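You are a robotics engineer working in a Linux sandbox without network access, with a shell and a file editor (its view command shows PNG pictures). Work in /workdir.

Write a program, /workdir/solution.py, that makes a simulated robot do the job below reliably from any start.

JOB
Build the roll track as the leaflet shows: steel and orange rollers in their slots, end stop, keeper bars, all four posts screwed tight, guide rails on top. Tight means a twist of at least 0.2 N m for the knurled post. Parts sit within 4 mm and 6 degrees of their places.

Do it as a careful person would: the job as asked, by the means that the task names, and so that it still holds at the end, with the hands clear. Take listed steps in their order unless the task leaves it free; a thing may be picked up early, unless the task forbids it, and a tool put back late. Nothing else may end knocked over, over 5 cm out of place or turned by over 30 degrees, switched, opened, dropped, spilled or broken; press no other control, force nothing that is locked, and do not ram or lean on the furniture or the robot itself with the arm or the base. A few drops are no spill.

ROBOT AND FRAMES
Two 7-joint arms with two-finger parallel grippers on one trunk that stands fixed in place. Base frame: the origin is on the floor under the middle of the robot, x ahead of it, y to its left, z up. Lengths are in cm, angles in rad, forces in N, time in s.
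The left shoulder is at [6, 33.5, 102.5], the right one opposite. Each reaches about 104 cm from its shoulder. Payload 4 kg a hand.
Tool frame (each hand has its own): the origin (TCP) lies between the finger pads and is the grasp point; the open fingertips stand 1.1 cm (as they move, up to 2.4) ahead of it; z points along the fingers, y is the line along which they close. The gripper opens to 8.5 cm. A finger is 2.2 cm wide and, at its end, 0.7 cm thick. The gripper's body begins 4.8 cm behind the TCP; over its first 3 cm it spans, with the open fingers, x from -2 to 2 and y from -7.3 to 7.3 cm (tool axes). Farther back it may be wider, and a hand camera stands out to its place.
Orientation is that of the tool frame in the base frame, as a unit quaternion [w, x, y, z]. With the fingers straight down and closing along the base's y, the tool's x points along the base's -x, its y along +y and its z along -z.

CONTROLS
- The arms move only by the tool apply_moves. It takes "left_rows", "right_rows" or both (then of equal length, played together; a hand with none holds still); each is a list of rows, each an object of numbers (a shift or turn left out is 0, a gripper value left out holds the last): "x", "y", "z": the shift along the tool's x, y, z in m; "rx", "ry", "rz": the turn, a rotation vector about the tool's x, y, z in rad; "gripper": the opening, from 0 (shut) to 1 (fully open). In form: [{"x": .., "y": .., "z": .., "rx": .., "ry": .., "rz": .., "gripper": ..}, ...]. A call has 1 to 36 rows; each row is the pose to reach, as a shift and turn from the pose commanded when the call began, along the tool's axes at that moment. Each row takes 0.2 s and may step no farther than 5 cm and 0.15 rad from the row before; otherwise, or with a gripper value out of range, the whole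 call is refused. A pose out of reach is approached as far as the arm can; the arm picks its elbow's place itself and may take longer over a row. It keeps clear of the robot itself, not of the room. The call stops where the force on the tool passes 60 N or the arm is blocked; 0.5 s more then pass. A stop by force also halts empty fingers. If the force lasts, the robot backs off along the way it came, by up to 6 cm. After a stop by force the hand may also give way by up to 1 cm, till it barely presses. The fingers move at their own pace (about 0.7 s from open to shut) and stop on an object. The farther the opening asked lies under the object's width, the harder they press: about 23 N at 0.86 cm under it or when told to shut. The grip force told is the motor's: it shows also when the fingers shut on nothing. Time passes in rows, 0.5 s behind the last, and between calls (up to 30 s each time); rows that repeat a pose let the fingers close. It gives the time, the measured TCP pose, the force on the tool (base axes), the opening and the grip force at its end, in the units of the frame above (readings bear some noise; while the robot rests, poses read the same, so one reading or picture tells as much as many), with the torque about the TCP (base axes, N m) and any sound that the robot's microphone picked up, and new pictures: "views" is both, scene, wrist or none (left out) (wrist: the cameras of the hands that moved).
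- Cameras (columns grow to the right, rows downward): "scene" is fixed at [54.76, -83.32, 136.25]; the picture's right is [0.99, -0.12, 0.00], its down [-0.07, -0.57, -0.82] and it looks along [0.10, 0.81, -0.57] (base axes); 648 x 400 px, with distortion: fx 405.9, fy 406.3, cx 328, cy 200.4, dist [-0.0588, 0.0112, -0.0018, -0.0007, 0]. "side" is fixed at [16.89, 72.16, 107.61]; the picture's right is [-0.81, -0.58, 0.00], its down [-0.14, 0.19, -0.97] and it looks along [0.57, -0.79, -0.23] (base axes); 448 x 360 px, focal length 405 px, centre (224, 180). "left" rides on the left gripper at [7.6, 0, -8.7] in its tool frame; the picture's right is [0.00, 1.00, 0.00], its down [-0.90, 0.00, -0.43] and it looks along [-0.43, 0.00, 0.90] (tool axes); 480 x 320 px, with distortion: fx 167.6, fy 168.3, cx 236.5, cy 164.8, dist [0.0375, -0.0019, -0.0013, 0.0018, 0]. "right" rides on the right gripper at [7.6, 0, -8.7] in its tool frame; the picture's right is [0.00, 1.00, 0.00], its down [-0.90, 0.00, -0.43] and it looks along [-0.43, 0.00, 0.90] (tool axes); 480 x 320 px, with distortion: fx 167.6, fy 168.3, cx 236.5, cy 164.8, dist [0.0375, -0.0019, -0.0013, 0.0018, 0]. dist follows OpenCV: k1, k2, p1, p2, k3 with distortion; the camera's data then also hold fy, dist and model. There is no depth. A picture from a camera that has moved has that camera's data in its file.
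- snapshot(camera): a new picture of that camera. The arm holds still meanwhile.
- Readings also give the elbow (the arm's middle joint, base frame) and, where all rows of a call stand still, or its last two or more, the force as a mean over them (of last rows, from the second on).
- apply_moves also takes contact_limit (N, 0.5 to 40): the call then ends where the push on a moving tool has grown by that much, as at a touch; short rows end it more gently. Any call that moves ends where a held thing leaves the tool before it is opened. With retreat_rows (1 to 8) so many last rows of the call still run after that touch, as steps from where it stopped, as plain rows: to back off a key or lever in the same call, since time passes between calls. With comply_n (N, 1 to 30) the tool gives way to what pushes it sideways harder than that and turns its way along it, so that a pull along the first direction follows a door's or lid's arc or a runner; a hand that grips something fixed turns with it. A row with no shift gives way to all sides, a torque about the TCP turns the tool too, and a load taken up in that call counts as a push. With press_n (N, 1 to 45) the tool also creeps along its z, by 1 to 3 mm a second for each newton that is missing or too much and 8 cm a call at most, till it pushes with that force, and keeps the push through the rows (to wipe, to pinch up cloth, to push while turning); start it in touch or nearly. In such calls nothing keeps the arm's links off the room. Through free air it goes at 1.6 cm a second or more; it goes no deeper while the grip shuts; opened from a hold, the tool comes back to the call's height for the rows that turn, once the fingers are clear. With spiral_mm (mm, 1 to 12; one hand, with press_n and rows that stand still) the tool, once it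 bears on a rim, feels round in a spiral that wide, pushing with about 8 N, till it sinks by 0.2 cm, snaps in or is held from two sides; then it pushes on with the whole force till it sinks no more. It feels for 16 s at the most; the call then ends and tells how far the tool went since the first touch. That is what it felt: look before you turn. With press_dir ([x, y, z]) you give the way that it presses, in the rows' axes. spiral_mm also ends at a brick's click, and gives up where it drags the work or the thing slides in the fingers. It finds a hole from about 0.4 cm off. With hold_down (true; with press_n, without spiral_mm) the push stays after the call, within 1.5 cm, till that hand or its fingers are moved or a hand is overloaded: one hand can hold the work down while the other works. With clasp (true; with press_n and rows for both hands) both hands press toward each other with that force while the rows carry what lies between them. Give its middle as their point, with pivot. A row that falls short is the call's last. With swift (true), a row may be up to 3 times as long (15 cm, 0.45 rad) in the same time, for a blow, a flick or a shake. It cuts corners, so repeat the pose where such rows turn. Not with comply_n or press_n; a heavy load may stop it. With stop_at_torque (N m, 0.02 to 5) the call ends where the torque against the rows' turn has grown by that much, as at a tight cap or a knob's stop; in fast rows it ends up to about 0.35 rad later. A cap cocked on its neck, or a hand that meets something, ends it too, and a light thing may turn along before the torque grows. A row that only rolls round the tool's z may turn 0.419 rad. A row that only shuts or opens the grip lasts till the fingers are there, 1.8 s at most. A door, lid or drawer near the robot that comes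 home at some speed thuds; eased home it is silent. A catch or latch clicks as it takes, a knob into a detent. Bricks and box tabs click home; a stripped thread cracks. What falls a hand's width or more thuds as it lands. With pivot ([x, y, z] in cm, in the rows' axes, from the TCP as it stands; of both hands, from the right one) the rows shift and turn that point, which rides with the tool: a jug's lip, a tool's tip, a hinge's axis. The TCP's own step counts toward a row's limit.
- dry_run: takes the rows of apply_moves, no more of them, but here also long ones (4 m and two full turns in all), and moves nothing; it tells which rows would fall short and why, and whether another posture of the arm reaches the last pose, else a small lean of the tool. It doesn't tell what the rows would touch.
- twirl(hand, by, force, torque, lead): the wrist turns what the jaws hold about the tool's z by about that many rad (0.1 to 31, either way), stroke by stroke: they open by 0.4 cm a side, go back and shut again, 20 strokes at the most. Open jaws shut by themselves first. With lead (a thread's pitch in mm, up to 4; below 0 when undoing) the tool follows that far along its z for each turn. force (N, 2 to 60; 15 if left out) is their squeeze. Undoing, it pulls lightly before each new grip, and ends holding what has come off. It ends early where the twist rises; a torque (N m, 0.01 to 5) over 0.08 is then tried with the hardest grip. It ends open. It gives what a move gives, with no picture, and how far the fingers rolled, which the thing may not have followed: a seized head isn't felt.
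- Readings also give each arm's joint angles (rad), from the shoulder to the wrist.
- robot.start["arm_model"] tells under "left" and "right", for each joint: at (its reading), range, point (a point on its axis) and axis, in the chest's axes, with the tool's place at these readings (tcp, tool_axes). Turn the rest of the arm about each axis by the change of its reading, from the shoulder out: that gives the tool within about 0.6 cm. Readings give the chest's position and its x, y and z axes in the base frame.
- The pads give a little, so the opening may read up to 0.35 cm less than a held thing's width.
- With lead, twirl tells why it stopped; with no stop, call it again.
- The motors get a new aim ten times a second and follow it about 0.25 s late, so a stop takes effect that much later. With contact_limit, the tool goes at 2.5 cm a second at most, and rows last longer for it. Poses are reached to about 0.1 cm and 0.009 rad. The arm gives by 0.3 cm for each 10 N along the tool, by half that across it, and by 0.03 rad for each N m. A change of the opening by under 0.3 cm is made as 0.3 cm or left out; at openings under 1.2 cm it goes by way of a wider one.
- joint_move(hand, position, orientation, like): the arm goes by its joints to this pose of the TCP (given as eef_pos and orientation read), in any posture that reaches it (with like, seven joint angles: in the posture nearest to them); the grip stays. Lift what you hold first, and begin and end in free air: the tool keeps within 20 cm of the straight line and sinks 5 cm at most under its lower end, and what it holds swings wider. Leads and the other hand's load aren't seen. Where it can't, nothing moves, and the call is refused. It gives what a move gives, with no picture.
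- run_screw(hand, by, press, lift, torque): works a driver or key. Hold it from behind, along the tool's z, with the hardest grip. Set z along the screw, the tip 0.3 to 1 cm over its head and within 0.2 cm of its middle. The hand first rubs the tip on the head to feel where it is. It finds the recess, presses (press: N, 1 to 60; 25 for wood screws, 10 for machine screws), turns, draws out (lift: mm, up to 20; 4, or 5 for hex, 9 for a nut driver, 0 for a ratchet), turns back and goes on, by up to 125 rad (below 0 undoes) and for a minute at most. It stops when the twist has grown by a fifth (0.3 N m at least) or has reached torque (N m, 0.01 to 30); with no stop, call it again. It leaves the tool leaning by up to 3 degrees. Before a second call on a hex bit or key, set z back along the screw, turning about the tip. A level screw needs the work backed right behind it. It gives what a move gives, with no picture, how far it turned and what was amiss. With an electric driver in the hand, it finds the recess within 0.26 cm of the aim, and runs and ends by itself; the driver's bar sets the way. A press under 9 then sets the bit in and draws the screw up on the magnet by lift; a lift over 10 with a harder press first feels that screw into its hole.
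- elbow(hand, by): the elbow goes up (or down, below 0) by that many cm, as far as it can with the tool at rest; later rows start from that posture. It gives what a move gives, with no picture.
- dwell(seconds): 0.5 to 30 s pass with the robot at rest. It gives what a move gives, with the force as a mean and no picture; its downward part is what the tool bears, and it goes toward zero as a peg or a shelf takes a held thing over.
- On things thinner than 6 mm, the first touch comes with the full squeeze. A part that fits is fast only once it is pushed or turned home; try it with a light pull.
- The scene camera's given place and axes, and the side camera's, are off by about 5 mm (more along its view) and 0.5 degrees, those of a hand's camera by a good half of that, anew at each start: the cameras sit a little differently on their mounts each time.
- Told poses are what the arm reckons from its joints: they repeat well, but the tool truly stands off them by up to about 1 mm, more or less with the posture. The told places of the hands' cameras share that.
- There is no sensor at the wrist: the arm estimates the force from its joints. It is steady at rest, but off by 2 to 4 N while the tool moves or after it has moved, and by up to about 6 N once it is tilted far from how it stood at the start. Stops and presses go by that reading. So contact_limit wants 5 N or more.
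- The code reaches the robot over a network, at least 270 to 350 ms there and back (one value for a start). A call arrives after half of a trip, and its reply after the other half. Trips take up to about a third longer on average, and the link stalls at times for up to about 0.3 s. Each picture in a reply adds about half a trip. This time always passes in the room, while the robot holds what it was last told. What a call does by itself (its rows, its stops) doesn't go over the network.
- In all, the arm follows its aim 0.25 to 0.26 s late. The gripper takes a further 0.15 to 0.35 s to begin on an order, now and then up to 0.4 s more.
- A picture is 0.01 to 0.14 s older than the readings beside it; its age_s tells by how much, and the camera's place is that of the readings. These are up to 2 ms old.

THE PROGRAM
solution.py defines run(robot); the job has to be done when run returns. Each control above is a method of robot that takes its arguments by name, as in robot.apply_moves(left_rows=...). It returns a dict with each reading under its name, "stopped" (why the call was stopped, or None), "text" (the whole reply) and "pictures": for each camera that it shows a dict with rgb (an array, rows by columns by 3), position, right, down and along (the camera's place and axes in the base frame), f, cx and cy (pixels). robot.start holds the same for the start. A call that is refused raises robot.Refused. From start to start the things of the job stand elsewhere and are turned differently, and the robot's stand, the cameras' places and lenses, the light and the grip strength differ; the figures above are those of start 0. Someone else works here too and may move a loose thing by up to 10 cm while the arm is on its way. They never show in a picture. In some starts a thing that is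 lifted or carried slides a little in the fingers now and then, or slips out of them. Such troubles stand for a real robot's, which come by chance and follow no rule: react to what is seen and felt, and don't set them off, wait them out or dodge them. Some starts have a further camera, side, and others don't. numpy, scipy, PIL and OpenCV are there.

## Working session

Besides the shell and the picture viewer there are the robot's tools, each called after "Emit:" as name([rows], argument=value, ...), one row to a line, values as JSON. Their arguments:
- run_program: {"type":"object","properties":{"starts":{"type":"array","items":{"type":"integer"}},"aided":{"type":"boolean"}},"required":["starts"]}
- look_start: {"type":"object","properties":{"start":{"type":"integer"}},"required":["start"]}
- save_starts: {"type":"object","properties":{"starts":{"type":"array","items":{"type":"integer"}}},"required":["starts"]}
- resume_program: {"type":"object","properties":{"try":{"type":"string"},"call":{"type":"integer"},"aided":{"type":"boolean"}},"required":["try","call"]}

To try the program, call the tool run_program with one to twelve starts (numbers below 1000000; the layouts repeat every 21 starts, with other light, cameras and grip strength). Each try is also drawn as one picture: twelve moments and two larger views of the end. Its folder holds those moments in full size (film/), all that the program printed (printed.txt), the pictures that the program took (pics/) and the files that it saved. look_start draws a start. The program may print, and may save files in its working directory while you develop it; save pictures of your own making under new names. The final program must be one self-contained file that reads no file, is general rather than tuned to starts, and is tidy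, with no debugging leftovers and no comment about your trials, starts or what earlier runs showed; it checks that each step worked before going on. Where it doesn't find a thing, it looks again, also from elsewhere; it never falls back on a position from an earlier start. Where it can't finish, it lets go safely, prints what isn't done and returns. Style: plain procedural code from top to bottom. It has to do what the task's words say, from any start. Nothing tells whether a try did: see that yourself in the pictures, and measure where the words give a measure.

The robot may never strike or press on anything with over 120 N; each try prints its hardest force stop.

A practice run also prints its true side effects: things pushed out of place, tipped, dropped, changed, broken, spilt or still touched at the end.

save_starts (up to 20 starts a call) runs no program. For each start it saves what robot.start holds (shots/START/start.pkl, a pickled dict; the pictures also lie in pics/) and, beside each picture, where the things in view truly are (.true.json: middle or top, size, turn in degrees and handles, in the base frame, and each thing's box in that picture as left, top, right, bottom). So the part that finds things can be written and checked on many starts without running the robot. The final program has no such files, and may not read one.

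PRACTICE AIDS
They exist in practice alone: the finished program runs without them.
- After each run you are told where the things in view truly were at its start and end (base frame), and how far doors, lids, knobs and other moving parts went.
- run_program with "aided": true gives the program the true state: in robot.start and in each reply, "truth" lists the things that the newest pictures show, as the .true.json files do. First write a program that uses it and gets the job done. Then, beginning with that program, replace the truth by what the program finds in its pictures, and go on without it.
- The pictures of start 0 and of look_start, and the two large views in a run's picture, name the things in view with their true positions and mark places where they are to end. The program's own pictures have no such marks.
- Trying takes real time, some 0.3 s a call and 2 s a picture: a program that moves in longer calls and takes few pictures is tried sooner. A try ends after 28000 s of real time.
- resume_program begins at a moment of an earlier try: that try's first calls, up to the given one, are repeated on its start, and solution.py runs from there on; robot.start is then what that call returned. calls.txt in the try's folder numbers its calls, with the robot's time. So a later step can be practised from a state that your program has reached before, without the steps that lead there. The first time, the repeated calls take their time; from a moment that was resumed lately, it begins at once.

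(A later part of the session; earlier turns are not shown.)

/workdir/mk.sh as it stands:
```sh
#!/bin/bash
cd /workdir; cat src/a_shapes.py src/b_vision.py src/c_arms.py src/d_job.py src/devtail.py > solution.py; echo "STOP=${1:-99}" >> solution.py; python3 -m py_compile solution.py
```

```bash
cd /workdir && cat src/d_job.py
```

```text
# ---------------------------------------------------------------- looking over the bench

# Where the left hand's fingertips go (x, y, height), with yaw and lean in degrees; the right hand mirrors it.
VIEWPOINTS = [(66, 22, 19, 90, 10), (66, 24, 21, 150, 0), (63, 20, 19, 0, 20), (56, 42, 22, 0, 15),
              (70, 46, 20, 60, 20), (50, 18, 20, 0, 20), (72, 24, 20, 20, 30)]


def viewpoint(hand, x, y, height, yaw, lean):
    return tool_pose((x, y * SIDE[hand], BENCH + height), -SIDE[hand] * rad(yaw), rad(lean))


def look_with_both(spot):
    for hand in SIDE:
        lift(hand)
    move({hand: viewpoint(hand, *spot) for hand in SIDE})
    return [look(hand) for hand in SIDE]


def lost_parts():
    return [part for part in world["parts"] if part.get("lost")]


def survey():
    """Finds all parts from several sides, and learns how the hand cameras sit on their mounts."""
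    for hand in SIDE:
        swing(hand, viewpoint(hand, *VIEWPOINTS[0]))
    views = []
    for count, spot in enumerate(VIEWPOINTS, 1):
        views += look_with_both(spot)
        if count < 4:
            continue
        for kinds in (("frame", "keeper bar", "guide rail"), SHAPES):
            for part in lost_parts():
                if part["kind"] in kinds:
                    find(part, views, 70)
            fit(others(), views, (1, 1, 0.005, 1e-4, 1e-4, 0.1), mounts=True, reaches=(4, 4, 2.5, 2.5, 2, 1.5, 1.5))
        note("mounts", [(h, m[:3, 3].round(2), turn_of(m).round(4)) for h, m in world["mount"].items()], len(others()))
        if not lost_parts():
            world["free"] = bench_map(views, "bench", 0, 0.0) > 0.5
            return
    raise RuntimeError("the %s was not found" % lost_parts()[0]["kind"])


def recheck(views):
    """Confirms the loose things that the views show, and searches for those that are gone from their places."""
    for part in [world["frame"]] + loose_parts():
        if not part["lost"] and in_view(part, views):
            part["lost"] = track(part, views) < SEEN
    for part in lost_parts():
        find(part, views, 16 if len(views) < 4 else 70, attitudes=3)
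    return not lost_parts()


def look_around(centre):
    """Looks at a place from two sides, and then over the whole bench for as long as something is missing."""
    hand = "left" if centre[1] > 0 else "right"
    x, y = centre[0], abs(centre[1])
    views = []
    for spot in ((np.clip(x - 12, 44, 70), y, 20, 0, 20), (min(x, 68), y + 12, 20, 90, 20)):
        travel(hand, viewpoint(hand, *spot), 8.5)
        views.append(look(hand))
    for spot in VIEWPOINTS:
        if recheck(views):
            return
        views += look_with_both(spot)
    if not recheck(views):
        raise RuntimeError("the %s was not found" % lost_parts()[0]["kind"])


# ---------------------------------------------------------------- taking and setting down

# Width between the pads, height of the fingertips over the part's origin, and leans of the tool in degrees.
GRIPS = {"frame": (1.6, 1.5, (20, 30, 40)), "steel roller": (3.6, -0.7, (15, 20, 25, 32)),
         "orange roller": (3.6, -0.7, (15, 20, 25, 32)), "end stop": (2.2, 3.0, (15, 25, 35, 45)),
         "keeper bar": (1.6, 0.4, (10,)), "guide rail": (1.6, 0.45, (10,)), "post": (2.6, 0.7, (0,))}
CAMERA_BODY = box((8.0, 0, -10.5), (4.0, 16.0, 4.5), "hand")


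def plan_grip(part, hands):
    """The hand, tool pose and opening that take the part with the most room around the fingers."""
    kind = part["kind"]
    width, height, leans = GRIPS[kind]
    near_side = -7.1 * np.sign(part["pose"][0, 1])
    centre = apply(part["pose"], (1.3, near_side, height) if kind == "frame" else (0, 0, height))
    around = bodies(others(part))
    around = around[norm(around - centre, axis=1) < 24]
    yaws = rad(np.arange(0, 360, 15)) if kind == "post" else yaw_of(part["pose"]) + np.array([0, np.pi])
    shifts = (0, 2, -2, 4, -4, 6, -6) if kind in ("keeper bar", "guide rail") else (0,)
    plans = []
    for hand, yaw, lean, shift in product(hands, yaws, leans, shifts):
        pose = tool_pose(centre + shift * part["pose"][:3, 0], yaw, rad(lean), width)
        for gap in (1.6, 1.0) if in_reach(hand, raised(pose, 11)) else ():
            shape = gripper_shape(width + gap) + [CAMERA_BODY]
            room = min(clearance(shape, raised(pose, up), around) for up in (0, 2, 4))
            cost = (0.03 * abs(shift) + 0.002 * lean + 0.02 * twist(hand, pose) - 0.2 * gap - min(room, 0.5)
                    - 0.01 * SIDE[hand] * centre[1])
            plans.append((cost, room, hand, pose, width + gap))
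    if not plans:
        raise RuntimeError("the %s is out of reach" % kind)
    cost, room, hand, pose, wide = min(plans, key=lambda plan: plan[0])
    note("plan", kind, hand, round(room, 2), wide, pose[:3, 3].round(2), round(np.degrees(yaw_of(pose))))
    return hand, pose, wide


def grasp(part, hands):
    """Looks at the part from just above, comes down on it and shuts the fingers. Gives the hand that holds it."""
    kind = part["kind"]
    world["busy"] = part
    hand, pose, wide = plan_grip(part, hands)
    travel(hand, pose, wide)
    if track(part, [look(hand)]) < SEEN:
        raise Setback("the %s is not where it was" % kind)
    hand, pose, wide = plan_grip(part, [hand])
    travel(hand, pose, wide)
    if not move({hand: pose}, pace=0.5, contact_limit=8):
        raise Setback("the fingers met something on the way to the %s" % kind)
    if not -0.45 < set_opening(hand, 0) - GRIPS[kind][0] < 0.25:
        set_opening(hand, max(wide, opening(hand) + 0.6))
        raise Setback("the fingers missed the %s" % kind)
    return hand


def pick(part, hands):
    hand = grasp(part, hands)
    grip = inv(world["tool"][hand]) @ part["pose"]
    part.update(hand=hand, grip=grip, taken=grip, width=opening(hand))
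    return hand


def measure_grip(part, view):
    """Measures how the part sits in the fingers."""
    tool = world["tool"][part["hand"]]
    pads = rigid((0, 0, 1.8))
    before = part["taken"]
    trials = []
    for shift, drop, pitch in product((0, -1, 1), (0,), (0, -0.15, 0.15)):
        part["pose"] = tool @ pads @ rigid((shift, 0, drop), (0, pitch, 0)) @ inv(pads) @ before
        trials.append((fit([part], [view], (0.5, 0.1, 0.5, 0.01, 0.1, 0.01), tool @ pads), part["pose"]))
    best, part["pose"] = max(trials, key=lambda trial: trial[0])
    slid = inv(pads) @ inv(tool) @ part["pose"] @ inv(before) @ pads
    note("loose", part["kind"], round(best, 2), round(match([part], [view]), 2), slid[:3, 3].round(2), np.degrees(turn_of(slid)).round(2))
    pose = part["pose"]
    part["pose"] = tool @ before
    firm = fit([part], [view], (0.5, 0.1, 0.03, 0.001, 0.001, 0.01), tool @ pads)
    note("grip", part["kind"], round(firm, 2), round(match([part], [view]), 2), (inv(tool) @ part["pose"] - before)[:3, 3].round(2))
    if best > firm + 0.1:
        note("SLID")
        part["pose"] = pose
    part["grip"] = inv(tool) @ part["pose"]


def tool_for(part, target):
    """The tool pose that puts the held part at target, whichever way round suits the wrist."""
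    hand = part["hand"]
    turns = rad(np.arange(0, 360, 15 if part["kind"] == "post" else 180))
    wanted = -SIDE[hand] * rad(90 if part["kind"] == "post" else 45)
    poses = [target @ flat(0, 0, 0, turn) @ inv(part["grip"]) for turn in turns]
    return min(poses, key=lambda pose: abs(wrap(yaw_of(pose) - wanted)))


def release(part, by):
    hand = part["hand"]
    let_go(part)
    set_opening(hand, part["width"] + by)


def parking_place(part, hand):
    """A free stretch of bench toward this hand's end, clear of the other parts."""
    kind = part["kind"]
    around = bodies(others(part))
    room = cv2.distanceTransform(world["free"].astype(np.uint8), cv2.DIST_L2, 5) / 4
    places = []
    for x, y in product(np.arange(56, 72, 2.0), np.arange(24, 62, 1.0)):
        pose = flat(x, SIDE[hand] * y, BENCH - BOUNDS[kind][0][2])
        cells = np.round((apply(pose, BODIES[kind])[:, :2] - bench_grid(0)[0, 0, :2]) * 4).astype(int)
        free = room[cells[:, 0], cells[:, 1]].min()
        if free > 0.5:
            gap = clearance(SHAPES[kind], pose, around)
            places.append((min(gap, 3.5) + min(free, 2.0) + 0.02 * y - 0.01 * x, pose))
    if not places:
        raise RuntimeError("there is no room to set down the %s" % kind)
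    return max(places, key=lambda entry: entry[0])[1]


def set_down(part):
    hand = part["hand"]
    spot = parking_place(part, hand)
    travel(hand, tool_for(part, spot))
    measure_grip(part, look(hand))
    move({hand: tool_for(part, raised(spot, -0.1))}, pace=0.5, contact_limit=6)
    if part["pose"][2, 3] > spot[2, 3] + 1.0:
        raise Setback("the %s met something on its way down" % part["kind"])
    release(part, 1.2)
    part["pose"] = spot
    lift(hand)


def recover():
    """After a setback: empties the hands and finds out how things stand."""
    for hand in SIDE:
        lift(hand)
        for part in load(hand):
            set_down(part)
    look_around(middle(world["busy"]))


def persist(step, *arguments):
    for attempt in range(7):
        try:
            if attempt:
                recover()
            return step(*arguments)
        except Setback as setback:
            note("SETBACK", setback)
            reason = str(setback)
    raise RuntimeError(reason)


# ---------------------------------------------------------------- moving the frame

def between(start, end, share):
    turn = wrap(yaw_of(end) - yaw_of(start))
    return flat(*(start + share * (end - start))[:3, 3], yaw_of(start) + share * turn)


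def work_place():
    """Where the frame stands for the work: square to the robot, just inside the bench's near edge."""
    grid = bench_grid(0)
    lane = world["free"][:, np.abs(grid[0, :, 1]) < 30]
    edge = grid[np.argmax(lane.mean(1) > 0.5), 0, 0]
    frame = world["frame"]["pose"]
    return flat(edge + 9.8, np.clip(frame[1, 3], -1.5, 1.0), frame[2, 3], np.copysign(np.pi / 2, yaw_of(frame)))


def in_the_way(goal):
    hull = [box((0, 0, 2), (30.8, 15.8, 8), "blue")]
    poses = [between(world["frame"]["pose"], goal, share) for share in np.linspace(0.2, 1, 9)]
    return [part for part in loose_parts() if min(clearance(hull, pose, body(part)) for pose in poses) < 0.6]


def clear_lane(goal):
    """Sets aside what lies between the frame and its work place."""
    while in_the_way(goal):
        while in_the_way(goal):
            part = min(in_the_way(goal), key=lambda p: (middle(p)[1] > 0, middle(p)[0]))
            pick(part, SIDE)
            set_down(part)
        world["busy"] = world["frame"]
        if not recheck(look_with_both(VIEWPOINTS[0]) + look_with_both(VIEWPOINTS[2])):
            raise Setback("a part is not where it was")


def draw_frame_near():
    frame, goal = world["frame"], work_place()
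    if norm((frame["pose"] - goal)[:2, 3]) < 1.5 and abs(wrap(yaw_of(frame["pose"]) - yaw_of(goal))) < rad(4):
        return
    clear_lane(goal)
    hand = grasp(frame, SIDE)
    start, grip = frame["pose"], inv(world["tool"][hand]) @ frame["pose"]
    move({hand: goal @ inv(grip)}, pace=0.8)
    move({hand: world["tool"][hand]})
    now = world["tool"][hand] @ grip
    place(frame, flat(*now[:2, 3], start[2, 3], yaw_of(now)))
    set_opening(hand, 4.0)
    lift(hand)
    if track(frame, [look(hand)]) < SEEN or norm((frame["pose"] - goal)[:2, 3]) > 1.5:
        raise Setback("the frame did not follow the hand")


def push_frame_back(home):
    """Pushes the track back along the way that the frame came, with a shut hand at each end of its near side."""
    frame = world["frame"]
    world["busy"] = frame
    start = frame["pose"]
    if norm((start - home)[:2, 3]) < 3.5:
        return
    facing = flat(0, 0, 0, np.copysign(np.pi / 2, start[0, 1]))

    def pushers(pose, gap):
        return {hand: pose @ facing @ tool_pose((-9.0 - gap, 11 * side, 2.2), -side * rad(20), rad(25), 0)
                for hand, side in SIDE.items()}

    for hand in SIDE:
        lift(hand)
    move({hand: raised(pose, 13) for hand, pose in pushers(start, 1.5).items()}, 0)
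    if track(frame, [look(hand) for hand in SIDE]) < SEEN:
        raise Setback("the track is not where it was")
    start = frame["pose"]
    if not move(pushers(start, 1.5), pace=0.5, contact_limit=8):
        raise Setback("the fingers met something beside the track")
    move(pushers(start, 0), pace=0.3)
    goal = between(start, home, 0.92)
    move(pushers(goal, 0), pace=0.3)
    place(frame, goal)
    move(pushers(goal, 3), pace=1.0)
    move({hand: raised(pose, 13) for hand, pose in pushers(goal, 3).items()}, pace=1.5)
    if track(frame, [look(hand) for hand in SIDE]) < SEEN or norm((frame["pose"] - home)[:2, 3]) > 3.5:
        raise Setback("the track did not slide back")


# ---------------------------------------------------------------- fitting parts to the frame

ACROSS = np.pi / 2
LEAFLET = ([("steel roller", flat(SLOTS[i], 0, 4.0, ACROSS)) for i in (0, 1, 3)]
           + [("orange roller", flat(SLOTS[i], 0, 4.0, ACROSS)) for i in (2, 4)]
           + [("end stop", flat(13.9, 0, 3.0, ACROSS))]
           + [("keeper bar", flat(-1.4, y, 4.5)) for y in SIDES[::-1]]
           + [("post", flat(x, y, 5.4)) for y in SIDES[::-1] for x in STUDS]
           + [("guide rail", flat(-1.4, y, 9.8)) for y in SIDES[::-1]])
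# Height over the seat at which a part is lined up, and at which it is let go.
HEIGHTS = {"steel roller": (2.2, 0.0), "orange roller": (2.2, 0.0), "end stop": (2.5, 0.0),
           "keeper bar": (2.7, 1.2), "post": (1.8, 0.3), "guide rail": (2.3, 0.0)}


def seat_pose(seat, height=0.0):
    return raised(world["frame"]["pose"] @ seat, height)


def height_over(part, seat):
    return part["pose"][2, 3] - seat_pose(seat)[2, 3]


def seat_error(part, seat):
    """How far the part's ends lie beside their places, and how far above them."""
    ends = [(x, 0, 0) for x in ((0, 0) if part["kind"] == "post" else (-5, 5))]
    local = apply(inv(seat_pose(seat)) @ part["pose"], ends)
    local = local[np.argsort(local[:, 0])] - ends
    upright = "roller" in part["kind"] or part["pose"][2, 2] > 0.98
    return norm(local[:, :2], axis=1).max() if upright else 99.0, local[:, 2].max()


def measure_frame(view):
    frame = world["frame"]
    before = frame["pose"]
    fit(group(frame), [view], (0.3, 0.3, 0.02, 1e-4, 1e-4, 0.02), rigid(before[:3, 3]))
    score = match(group(frame), [view])
    note("frame", round(score, 2), (frame["pose"] - before)[:3, 3].round(2), round(np.degrees(wrap(yaw_of(frame["pose"]) - yaw_of(before))), 2))
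    if score < 0.35:
        place(frame, before)
        world["busy"] = frame
        raise Setback("the frame is not where it was")


def line_up(part, seat, height):
    """Holds the part this high over its seat, going by a picture that shows both."""
    hand = part["hand"]
    for _ in range(4):
        view = look(hand)
        measure_grip(part, view)
        measure_frame(view)
        goal = tool_for(part, seat_pose(seat, height))
        far = norm((goal - world["tool"][hand])[:3, 3]) > 0.7
        for _ in range(1 if far else 2):
            error = inv(world["tool"][hand]) @ goal
            if norm(error[:3, 3]) + 8 * norm(turn_of(error)) > 0.09:
                move({hand: goal}, pace=1.0)
        if not far:
            return


def feel_in(hand):
    down = -world["tool"][hand][2, :3]
    call("apply_moves", **{hand + "_rows": [row()] * 3}, press_n=8, spiral_mm=3, press_dir=down.tolist())


def insert(part, seat):
    """Lowers the held part into its seat; where it bears on a rim it feels for the way in."""
    hand = part["hand"]
    hover, end = HEIGHTS[part["kind"]]
    travel(hand, tool_for(part, seat_pose(seat, hover)))
    for _ in range(3):
        line_up(part, seat, hover)
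        move({hand: raised(world["tool"][hand], end - height_over(part, seat))}, pace=0.25, contact_limit=6)
        note("lowered", round(height_over(part, seat), 2))
        if height_over(part, seat) > end + 0.4:
            feel_in(hand)
            note("spiral", round(height_over(part, seat), 2))
        if height_over(part, seat) < end + 0.4:
            return
        move({hand: raised(world["tool"][hand], hover + 0.3 - height_over(part, seat))}, pace=0.5)
    raise Setback("the %s does not go into its seat" % part["kind"])


def press_home(part, seat, hand):
    """Presses on the part with the shut fingertips, which also feels whether it is down."""
    kind = part["kind"]
    length, _, top = BOUNDS[kind][1]
    yaw = yaw_of(seat_pose(seat))
    for shift in (0, 0.4, -0.4, 0):
        point = apply(seat_pose(seat), (shift * length, 0, top + 0.1))
        goal = min((tool_pose(point, yaw + flip, rad(10), 0) for flip in (0, np.pi)), key=lambda p: twist(hand, p))
        move({hand: raised(world["tool"][hand], goal[2, 3] + 2.2 - world["tool"][hand][2, 3])}, pace=1.0)
        move({hand: raised(goal, 2.2)}, 0, pace=0.7)
        set_opening(hand, 0)
        move({hand: goal}, pace=0.25, contact_limit=15)
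        note("tamped", round(world["tool"][hand][2, 3] - goal[2, 3], 2))
        if shift == 0 and world["tool"][hand][2, 3] < goal[2, 3] + 0.3:
            return
    raise Setback("the %s does not go down" % kind)


def tighten(part, hand):
    """Twirls the post down its thread till it holds against the twist twice, and turns the wrist back."""
    roll = world["reply"][hand + "_joint angles"][6]
    let_go(part)
    turned = stops = 0
    while stops < 2 and turned < 50:
        reply = call("twirl", hand=hand, by=2.0 if stops else 15.0, lead=0.0 if stops else 1.0, torque=0.35)
        turned += max(reply["fingers rolled"], 1.0)
        stops = stops + 1 if reply["stopped"] else 0
    lift(hand)
    roll -= world["reply"][hand + "_joint angles"][6]
    for _ in range(2):
        move({hand: world["tool"][hand] @ rigid(turn=(0, 0, roll / 2))})
    if stops < 2:
        raise Setback("the post does not get tight")


def install(kind, seat):
    """One line of the leaflet: a part of this kind into its seat."""
    if len(group(world["frame"])) == 1:
        draw_frame_near()
    target = seat_pose(seat)
    hands = [hand for hand in SIDE if in_reach(hand, tool_pose(
        raised(target, 5)[:3, 3], -SIDE[hand] * rad(90 if "roller" not in kind else 0), rad(GRIPS[kind][2][0])))]
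    if not hands:
        raise RuntimeError("the seat of the %s is out of reach" % kind)
    there = [p for p in loose_parts(kind) if seat_error(p, seat)[0] < 0.5]
    part = there[0] if there else min(loose_parts(kind), key=lambda p: abs(middle(p)[1] - 25 * SIDE[hands[0]]))
    if there and kind != "post":
        world["busy"], hand = part, hands[0]
        travel(hand, tool_pose(raised(target, 9)[:3, 3], yaw_of(world["tool"][hand]), rad(10)))
    elif there:
        hand = grasp(part, hands)
    else:
        hand = pick(part, hands)
        insert(part, seat)
    if kind == "post":
        tighten(part, hand)
    else:
        if part.get("hand"):
            release(part, 0.7)
        press_home(part, seat, hand)
        lift(hand)
    part["pose"] = seat_pose(seat)
    view = look(hand)
    measure_frame(view)
    if track(part, [view]) < SEEN or seat_error(part, seat)[0] > 0.45:
        raise Setback("the %s does not sit in its place" % kind)
    note("seated", np.round(seat_error(part, seat), 2))
    part["seat"] = inv(world["frame"]["pose"]) @ part["pose"]


def begin(robot):
    parts = [{"kind": kind, "pose": flat(65, 0, BENCH), "lost": True} for kind in SHAPES for _ in range(COUNTS[kind])]
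    world.clear()
    world.update({"robot": robot, "parts": parts, "frame": parts[0], "busy": parts[0], "tool": {}, "bench tone": {},
                  "mount": {hand: np.eye(4) for hand in SIDE}})
    read(robot.start)
```

```bash
cd /workdir && ./mk.sh 99 && ls runs
```

```text
003_start0
004_start0
005_start0
006_start0
007_start11
007_start14
007_start17
007_start18
007_start3
007_start8
008_start0
008_start8
009_start0
009_start8
010_start0
011_start1
011_start15
011_start17
011_start2
```

Emit:
run_program(starts=[4,5,6,7])

```text
start 4: the program ran to its end; ended at 3395 s after 397 calls; force stops 0; side effects: none; picture: runs/012_start4/film.png
truly, at the start (base frame, cm): track frame middle [71.9, -0.2, 77.3], turned -91.0 degrees; steel roller middle [74.5, 22.0, 76.4], turned -99.0 degrees; steel roller middle [77.4, -28.9, 76.4], turned -78.0 degrees; rubber brake roller middle [76.7, 35.8, 76.4], turned -99.0 degrees; steel roller middle [75.9, -22.1, 76.4], turned -78.0 degrees; rubber brake roller middle [75.6, 28.9, 76.4], turned -99.0 degrees; end stop middle [86.8, -39.6, 76.5], turned -121.0 degrees; keeper bar middle [61.0, 14.5, 74.4], turned -90.0 degrees; guide rail middle [56.7, 13.2, 74.6], turned -85.0 degrees; keeper bar middle [60.6, -16.2, 74.4], turned -91.0 degrees; guide rail middle [55.7, -14.8, 74.6], turned -90.0 degrees; knurled post middle [57.6, 33.2, 77.0], turned -70.0 degrees; knurled post middle [63.2, -37.7, 77.0], turned -94.0 degrees; knurled post middle [62.8, 36.7, 77.0], turned -91.0 degrees; knurled post middle [58.2, -32.4, 77.0], turned -123.0 degrees; short roller rack middle [76.6, -25.4, 74.5], turned -78.0 degrees
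truly, at the end (base frame, cm): track frame middle [62.0, -0.7, 77.3], turned -91.0 degrees; steel roller middle [62.3, 11.5, 78.0], turned -91.0 degrees; steel roller middle [62.0, -4.7, 78.0], turned -91.0 degrees; rubber brake roller middle [61.9, -10.1, 78.0], turned -91.0 degrees; steel roller middle [62.1, 6.1, 78.0], turned -91.0 degrees; rubber brake roller middle [62.0, 0.7, 78.0], turned -91.0 degrees; end stop middle [61.9, -14.6, 79.5], turned -91.0 degrees; keeper bar middle [69.2, 0.6, 78.9], turned -91.0 degrees; guide rail middle [66.3, 61.0, 74.6], turned 0.0 degrees; keeper bar middle [54.9, 0.9, 78.9], turned -91.0 degrees; guide rail middle [66.0, -61.0, 74.6], turned 180.0 degrees; knurled post middle [69.3, 8.7, 82.4], turned -151.0 degrees; knurled post middle [63.2, -37.7, 77.0], turned -94.0 degrees; knurled post middle [62.8, 36.7, 77.0], turned -91.0 degrees; knurled post middle [69.0, -7.5, 82.4], turned -109.0 degrees; short roller rack middle [76.6, -25.4, 74.5], turned -78.0 degrees
at)
                                                   ~~~~~~~^^^^^^^^^^^^^^^^^^^^^
  File "solution.py", line 871, in persist
    raise RuntimeError(reason)
RuntimeError: the post does not get tight

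start 5: the program ran to its end; ended at 1639 s after 387 calls; force stops 0; side effects: none; picture: runs/012_start5/film.png
truly, at the start (base frame, cm): track frame middle [72.3, -0.2, 77.3], turned -93.0 degrees; steel roller middle [74.3, 22.3, 76.4], turned -93.0 degrees; steel roller middle [79.6, -29.8, 76.4], turned -98.0 degrees; rubber brake roller middle [74.9, 36.3, 76.4], turned -93.0 degrees; steel roller middle [80.5, -22.9, 76.4], turned -98.0 degrees; rubber brake roller middle [74.6, 29.3, 76.4], turned -93.0 degrees; end stop middle [66.1, -39.8, 76.5], turned -83.0 degrees; keeper bar middle [61.0, 14.5, 74.4], turned -90.0 degrees; guide rail middle [57.4, 17.3, 74.6], turned -90.0 degrees; keeper bar middle [60.5, -14.6, 74.4], turned -93.0 degrees; guide rail middle [55.7, -16.0, 74.6], turned -86.0 degrees; knurled post middle [55.8, 34.4, 77.0], turned -97.0 degrees; knurled post middle [66.2, -26.2, 77.0], turned -108.0 degrees; knurled post middle [63.6, 31.1, 77.0], turned -112.0 degrees; knurled post middle [62.0, -32.7, 77.0], turned -58.0 degrees; long roller rack middle [74.6, 29.4, 74.5], turned -93.0 degrees
truly, at the end (base frame, cm): track frame middle [70.7, -0.7, 77.3], turned -93.0 degrees; steel roller middle [71.1, 11.5, 78.0], turned -93.0 degrees; steel roller middle [70.2, -4.7, 78.0], turned -93.0 degrees; rubber brake roller middle [69.9, -10.1, 78.0], turned -93.0 degrees; steel roller middle [70.8, 6.1, 78.0], turned -93.0 degrees; rubber brake roller middle [70.7, 0.7, 78.0], turned -93.0 degrees; end stop middle [69.8, -14.5, 79.5], turned -93.0 degrees; keeper bar middle [77.8, 0.3, 78.9], turned -93.0 degrees; guide rail middle [77.7, 0.3, 84.4], turned -93.0 degrees; keeper bar middle [63.6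, 1.1, 78.9], turned -93.0 degrees; guide rail middle [58.7, -3.9, 74.8], turned -85.0 degrees; knurled post middle [64.1, 9.2, 82.4], turned -161.0 degrees; knurled post middle [77.4, -7.8, 82.4], turned -73.0 degrees; knurled post middle [78.3, 8.4, 82.4], turned -173.0 degrees; knurled post middle [63.2, -7.0, 82.4], turned -32.0 degrees; long roller rack middle [74.6, 29.3, 74.5], turned -93.0 degrees

start 6: the program ran to its end; ended at 3426 s after 382 calls; force stops 0; side effects: none; picture: runs/012_start6/film.png
truly, at the start (base frame, cm): track frame middle [74.6, 0.2, 77.3], turned -77.0 degrees; steel roller middle [76.0, 22.2, 76.4], turned -88.0 degrees; steel roller middle [77.1, -30.9, 76.4], turned -100.0 degrees; rubber brake roller middle [75.7, 36.2, 76.4], turned -88.0 degrees; steel roller middle [78.4, -24.0, 76.4], turned -100.0 degrees; rubber brake roller middle [75.9, 29.2, 76.4], turned -88.0 degrees; end stop middle [68.5, -38.9, 76.5], turned -82.0 degrees; keeper bar middle [60.7, 14.5, 74.4], turned -91.0 degrees; guide rail middle [55.5, 15.7, 74.6], turned -85.0 degrees; keeper bar middle [60.2, -16.1, 74.4], turned -87.0 degrees; guide rail middle [54.1, -11.9, 74.6], turned -90.0 degrees; knurled post middle [64.2, 37.0, 77.0], turned -109.0 degrees; knurled post middle [55.0, -33.5, 77.0], turned -72.0 degrees; knurled post middle [61.3, 30.5, 77.0], turned -99.0 degrees; knurled post middle [60.4, -32.6, 77.0], turned -92.0 degrees; long roller rack middle [75.9, 29.3, 74.5], turned -88.0 degrees
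truly, at the end (base frame, cm): track frame middle [62.1, -0.2, 77.3], turned -91.0 degrees; steel roller middle [62.3, 12.0, 78.0], turned -91.0 degrees; steel roller middle [62.0, -4.2, 78.0], turned -91.0 degrees; rubber brake roller middle [61.9, -9.6, 78.0], turned -91.0 degrees; steel roller middle [62.2, 6.6, 78.0], turned -91.0 degrees; rubber brake roller middle [62.1, 1.2, 78.0], turned -91.0 degrees; end stop middle [61.9, -14.1, 79.5], turned -91.0 degrees; keeper bar middle [69.2, 1.1, 78.9], turned -91.0 degrees; guide rail middle [66.0, 61.1, 74.6], turned 0.0 degrees; keeper bar middle [55.0, 1.3, 78.9], turned -91.0 degrees; guide rail middle [66.2, -57.0, 74.6], turned -180.0 degrees; knurled post middle [64.2, 37.0, 77.0], turned -109.0 degrees; knurled post middle [55.0, -33.5, 77.0], turned -72.0 degrees; knurled post middle [69.3, 9.2, 82.4], turned -170.0 degrees; knurled post middle [60.4, -32.6, 77.0], turned -92.0 degrees; long roller rack middle [75.9, 28.9, 74.5], turned -89.0 degrees
at)
                                                   ~~~~~~~^^^^^^^^^^^^^^^^^^^^^
  File "solution.py", line 871, in persist
    raise RuntimeError(reason)
RuntimeError: the post does not get tight

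start 7: the program ran to its end; ended at 1481 s after 374 calls; force stops 0; side effects: none; picture: runs/012_start7/film.png
truly, at the start (base frame, cm): track frame middle [75.8, -1.0, 77.3], turned -82.0 degrees; steel roller middle [78.8, 24.7, 76.4], turned -85.0 degrees; steel roller middle [74.2, -29.1, 76.4], turned -93.0 degrees; rubber brake roller middle [77.5, 38.6, 76.4], turned -85.0 degrees; steel roller middle [74.6, -22.1, 76.4], turned -93.0 degrees; rubber brake roller middle [78.1, 31.6, 76.4], turned -85.0 degrees; end stop middle [76.6, -39.2, 76.5], turned -72.0 degrees; keeper bar middle [60.7, 14.3, 74.4], turned -88.0 degrees; guide rail middle [54.4, 14.0, 74.6], turned -86.0 degrees; keeper bar middle [60.3, -15.4, 74.4], turned -92.0 degrees; guide rail middle [54.6, -16.8, 74.6], turned -91.0 degrees; knurled post middle [57.9, 38.0, 77.0], turned -121.0 degrees; knurled post middle [57.3, -34.1, 77.0], turned -112.0 degrees; knurled post middle [66.1, 30.3, 77.0], turned -60.0 degrees; knurled post middle [62.1, -31.9, 77.0], turned -74.0 degrees; long roller rack middle [78.1, 31.8, 74.5], turned -85.0 degrees
truly, at the end (base frame, cm): track frame middle [73.7, -1.2, 77.3], turned -85.0 degrees; steel roller middle [72.3, 10.9, 78.0], turned -85.0 degrees; steel roller middle [73.8, -5.2, 78.0], turned -85.0 degrees; rubber brake roller middle [74.4, -10.6, 78.0], turned -85.0 degrees; steel roller middle [72.8, 5.5, 78.0], turned -85.0 degrees; rubber brake roller middle [73.3, 0.2, 78.0], turned -85.0 degrees; end stop middle [74.9, -15.0, 79.5], turned -85.0 degrees; keeper bar middle [80.7, 0.8, 78.9], turned -85.0 degrees; guide rail middle [80.5, 0.8, 84.4], turned -85.0 degrees; keeper bar middle [66.4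, -0.5, 78.9], turned -84.0 degrees; guide rail middle [66.4, -0.6, 84.4], turned -85.0 degrees; knurled post middle [65.7, 7.6, 82.4], turned -177.0 degrees; knurled post middle [67.2, -8.5, 82.4], turned -86.0 degrees; knurled post middle [79.8, 8.9, 82.4], turned -114.0 degrees; knurled post middle [81.4, -7.2, 82.4], turned -36.0 degrees; short roller rack middle [74.4, -25.6, 74.5], turned -93.0 degrees
```

```bash
cd /workdir; for s in 4 5 6 7; do echo "=== $s"; grep -nE "SETBACK|SLID|== step" runs/012_start$s/log.txt | tr '\n' ';' | cut -c1-1500; echo; done
```

```text
=== 4
1:== step 0 survey after call 0;72:== step 1 near after call 14;169:== step 2 steel roller after call 77;189:SLID;206:== step 3 steel roller after call 98;240:== step 4 steel roller after call 117;275:== step 5 orange roller after call 137;311:== step 6 orange roller after call 158;330:SLID;347:== step 7 end stop after call 178;383:== step 8 keeper bar after call 199;417:== step 9 keeper bar after call 218;451:== step 10 post after call 237;489:== step 11 post after call 258;529:SETBACK the post does not get tight;562:SETBACK the post does not get tight;593:SETBACK the post does not get tight;628:SETBACK the post does not get tight;665:SETBACK the post does not get tight;696:SETBACK the post does not get tight;733:SETBACK the post does not get tight;

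=== 5
1:== step 0 survey after call 0;70:== step 1 near after call 14;80:SETBACK the fingers met something on the way to the guide rail;190:== step 2 steel roller after call 86;226:== step 3 steel roller after call 107;241:SLID;247:SLID;264:== step 4 steel roller after call 128;299:== step 5 orange roller after call 148;333:== step 6 orange roller after call 167;366:== step 7 end stop after call 185;402:== step 8 keeper bar after call 206;436:== step 9 keeper bar after call 225;472:== step 10 post after call 246;510:== step 11 post after call 266;547:== step 12 post after call 286;588:== step 13 post after call 309;637:== step 14 guide rail after call 334;673:== step 15 guide rail after call 355;711:== step 16 back after call 375;724:== step 17 retire after call 385;

=== 6
1:== step 0 survey after call 0;73:== step 1 near after call 14;171:== step 2 steel roller after call 77;205:== step 3 steel roller after call 96;220:SLID;226:SLID;243:== step 4 steel roller after call 117;277:== step 5 orange roller after call 136;311:== step 6 orange roller after call 155;344:== step 7 end stop after call 173;378:== step 8 keeper bar after call 192;413:== step 9 keeper bar after call 212;447:== step 10 post after call 231;488:SETBACK the post does not get tight;529:SETBACK the post does not get tight;566:SETBACK the post does not get tight;603:SETBACK the post does not get tight;642:SETBACK the post does not get tight;679:SETBACK the post does not get tight;716:SETBACK the post does not get tight;

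=== 7
1:== step 0 survey after call 0;81:== step 1 near after call 14;180:== step 2 steel roller after call 77;216:== step 3 steel roller after call 98;250:== step 4 steel roller after call 117;283:== step 5 orange roller after call 135;303:SLID;324:== step 6 orange roller after call 157;359:== step 7 end stop after call 177;395:== step 8 keeper bar after call 198;415:SLID;431:== step 9 keeper bar after call 218;467:== step 10 post after call 239;503:== step 11 post after call 258;540:== step 12 post after call 277;579:== step 13 post after call 299;620:== step 14 guide rail after call 321;656:== step 15 guide rail after call 342;690:== step 16 back after call 361;704:== step 17 retire after call 372;
```

```bash
cd /workdir && awk '/== step 11/{f=1} f' runs/012_start4/log.txt | head -60 | cut -c1-420
```

```text
== step 11 post after call 258
plan post right 0.94 4.2 [ 58.26 -32.47  77.05] 45
 #259 742s apply_moves  l n17 [47.73, 42.07, 99.0] F[-0.2, -2.1, 0.2] w3.92 
 #260 745s apply_moves  r n7 [58.3, -32.47, 90.14] F[-0.7, 0.3, 0.9] w4.25 
 #261 746s apply_moves {'views': 'wrist'} r n1 [58.3, -32.46, 90.17] F[-0.8, 0.4, 1.2] w4.25 
track post 0.61 [ 0.02  0.06 -0.  ] -1.62
plan post right 0.97 4.2 [ 58.28 -32.41  77.05] 45
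 #262 747s apply_moves  r n2 [58.3, -32.46, 90.17] F[-0.1, 1.0, 1.1] w4.25 
 #263 754s apply_moves {'contact_limit': 8} r n27 [58.18, -32.46, 77.0] F[0.1, 0.4, 1.4] w4.25 
 #264 756s apply_moves  r n1 [58.18, -32.45, 77.02] F[-0.1, 0.4, 1.4] w2.59 
 #265 758s apply_moves  r n9 [58.27, -32.35, 90.2] F[-0.6, -0.9, -1.5] w2.59 
 #266 761s apply_moves  r n11 [68.76, -7.47, 90.09] F[-0.6, 0.4, -0.9] w2.59 
 #267 762s apply_moves {'views': 'wrist'} r n1 [68.76, -7.48, 90.04] F[-0.7, 0.3, -1.0] w2.59 
loose post 0.56 0.59 [-0.    0.07 -0.06] [-0.1  -1.57 -0.05]
grip post 0.53 0.57 [-0.01  0.07  0.01]
frame 0.68 [0.14 0.08 0.  ] -0.02
 #268 765s apply_moves  r n6 [69.12, -7.35, 84.2] F[-1.4, 0.1, -0.6] w2.59 
 #269 766s apply_moves {'views': 'wrist'} r n1 [69.12, -7.33, 84.2] F[-1.5, 0.1, -0.7] w2.59 
loose post 0.46 0.62 [-0.11  0.07  0.07] [-0.01 -4.17 -0.01]
grip post 0.54 0.5 [-0.03  0.07  0.  ]
frame 0.68 [ 0.04 -0.02  0.01] -0.03
 #270 768s apply_moves  r n2 [69.03, -7.38, 84.16] F[-0.9, 1.3, -0.3] w2.59 
 #271 770s apply_moves {'contact_limit': 6} r n6 [69.02, -7.42, 82.92] F[0.3, -0.2, 1.1] w2.59 stopped in row 6 (right hand): the force on the tool changed by as much as was asked; the commanded pose now lies on the row's line, as far along as the tool got
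   TEXT stopped in row 6 (right hand): the force on the tool changed by as much as was asked; the commanded pose now lies on the row's line, as far along as the tool got
lowered 0.53
 #272 833s twirl {'by': 15.0, 'lead': 1.0, 'torque': 0.35} r n0 [69.07, -7.46, 82.65] F[-1.2, -0.3, -0.1] w3.92 
   TEXT fingers rolled: 14.992 | strokes: 6
 #273 904s twirl {'by': 15.0, 'lead': 1.0, 'torque': 0.35} r n0 [69.02, -7.39, 82.45] F[1.1, -1.0, -0.2] w3.96 
   TEXT fingers rolled: 12.095 | strokes: 7
 #274 979s twirl {'by': 15.0, 'lead': 1.0, 'torque': 0.35} r n0 [69.0, -7.4, 82.53] F[-0.6, -0.8, 0.0] w3.96 
   TEXT fingers rolled: 9.477 | strokes: 8
 #275 1051s twirl {'by': 15.0, 'lead': 1.0, 'torque': 0.35} r n0 [68.96, -7.38, 82.55] F[-0.9, 0.5, 0.7] w4.03 it turns too hard, or the strokes slip, at about 0.31 N m
   TEXT fingers rolled: 8.5 | strokes: 8 | stopped: it turns too hard, or the strokes slip, at about 0.31 N m
 #276 1061s twirl {'by': 2.0, 'lead': 0.0, 'torque': 0.35} r n0 [68.98, -7.42, 82.55] F[0.4, -0.2, 1.4] w3.92 
   TEXT fingers rolled: 2.007 | strokes: 2
 #277 1121s twirl {'by': 15.0, 'lead': 1.0, 'torque': 0.35} r n0 [69.03, -7.43, 82.58] F[-1.0, -0.4, -0.1] w3.96 
   TEXT fingers rolled: 7.732 | strokes: 5
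 #278 1123s apply_moves  r n6 [69.01, -7.4, 90.66] F[0.0, 0.2, -0.2] w3.92 
 #279 1126s apply_moves  r n11 [69.05, -7.4, 90.61] F[0.8, 0.8, -0.5] w3.92 
 #280 1129s apply_moves  r n11 [69.06, -7.41, 90.67] F[0.4, 0.9, 0.6] w3.92 
SETBACK the post does not get tight
 #281 1135s apply_moves  r n28 [56.75, -7.4, 94.91] F[1.5, -1.3, 0.2] w8.51 
 #282 1136s apply_moves {'views': 'wrist'} r n1 [56.75, -7.39, 94.91] F[1.5, -1.3, 0.1] w8.51 
 #283 1140s apply_moves  r n17 [68.07, -19.65, 94.99] F[0.9, 0.0, 0.2] w8.51 
 #284 1141s apply_moves {'views': 'wrist'} r n1 [68.06, -19.65, 95.02] F[0.9, 0.0, 0.3] w8.51 
track frame 0.81 [-0.09  0.02 -0.  ] -0.02
track post 0.86 [-0.14 -0.07 -0.  ] 0.47
track post 0.71 [-0.14  0.02 -0.  ] 0.03
plan post right 0.99 4.2 [69.01 -7.43 82.95] 45
 #285 1146s apply_moves  r n10 [68.99, -7.39, 90.46] F[-0.1, -0.8, 0.6] w4.19 
 #286 1148s apply_moves {'views': 'wrist'} r n1 [68.99, -7.43, 90.51] F[-0.1, -0.9, 0.7] w4.19 
track post 0.81 [ 0.25  0.23 -0.  ] -7.09
plan post right 0.99 4.2 [69.25 -7.19 82.95] 45
 #287 1150s apply_moves  r n2 [69.3, -7.22, 90.78] F[-1.0, -0.8, 0.4] w4.19 
 #288 1154s apply_moves {'contact_limit': 8} r n16 [69.23, -7.21, 82.88] F[-0.2, 0.2, 1.1] w4.19 
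 #289 1157s apply_moves  r n1 [69.23, -7.19, 82.9] F[-0.1, 0.2, 1.2] w2.59 
 #290 1188s twirl {'by': 15.0, 'lead': 1.0, 'torque': 0.35} r n0 [69.01, -7.4, 82.93] F[-0.6, -0.3, 1.1] w3.92 it turns too hard, or the strokes slip, at about 0.27 N m
   TEXT fingers rolled: 3.316 | strokes: 4 | stopped: it turns too hard, or the strokes slip, at about 0.27 N m
 #291 1198s twirl {'by': 2.0, 'lead': 0.0, 'torque': 0.35} r n0 [69.02, -7.35, 82.9] F[-1.2, -0.5, 1.0] w4.00 
   TEXT fingers rolled: 2.007 | strokes: 2
```

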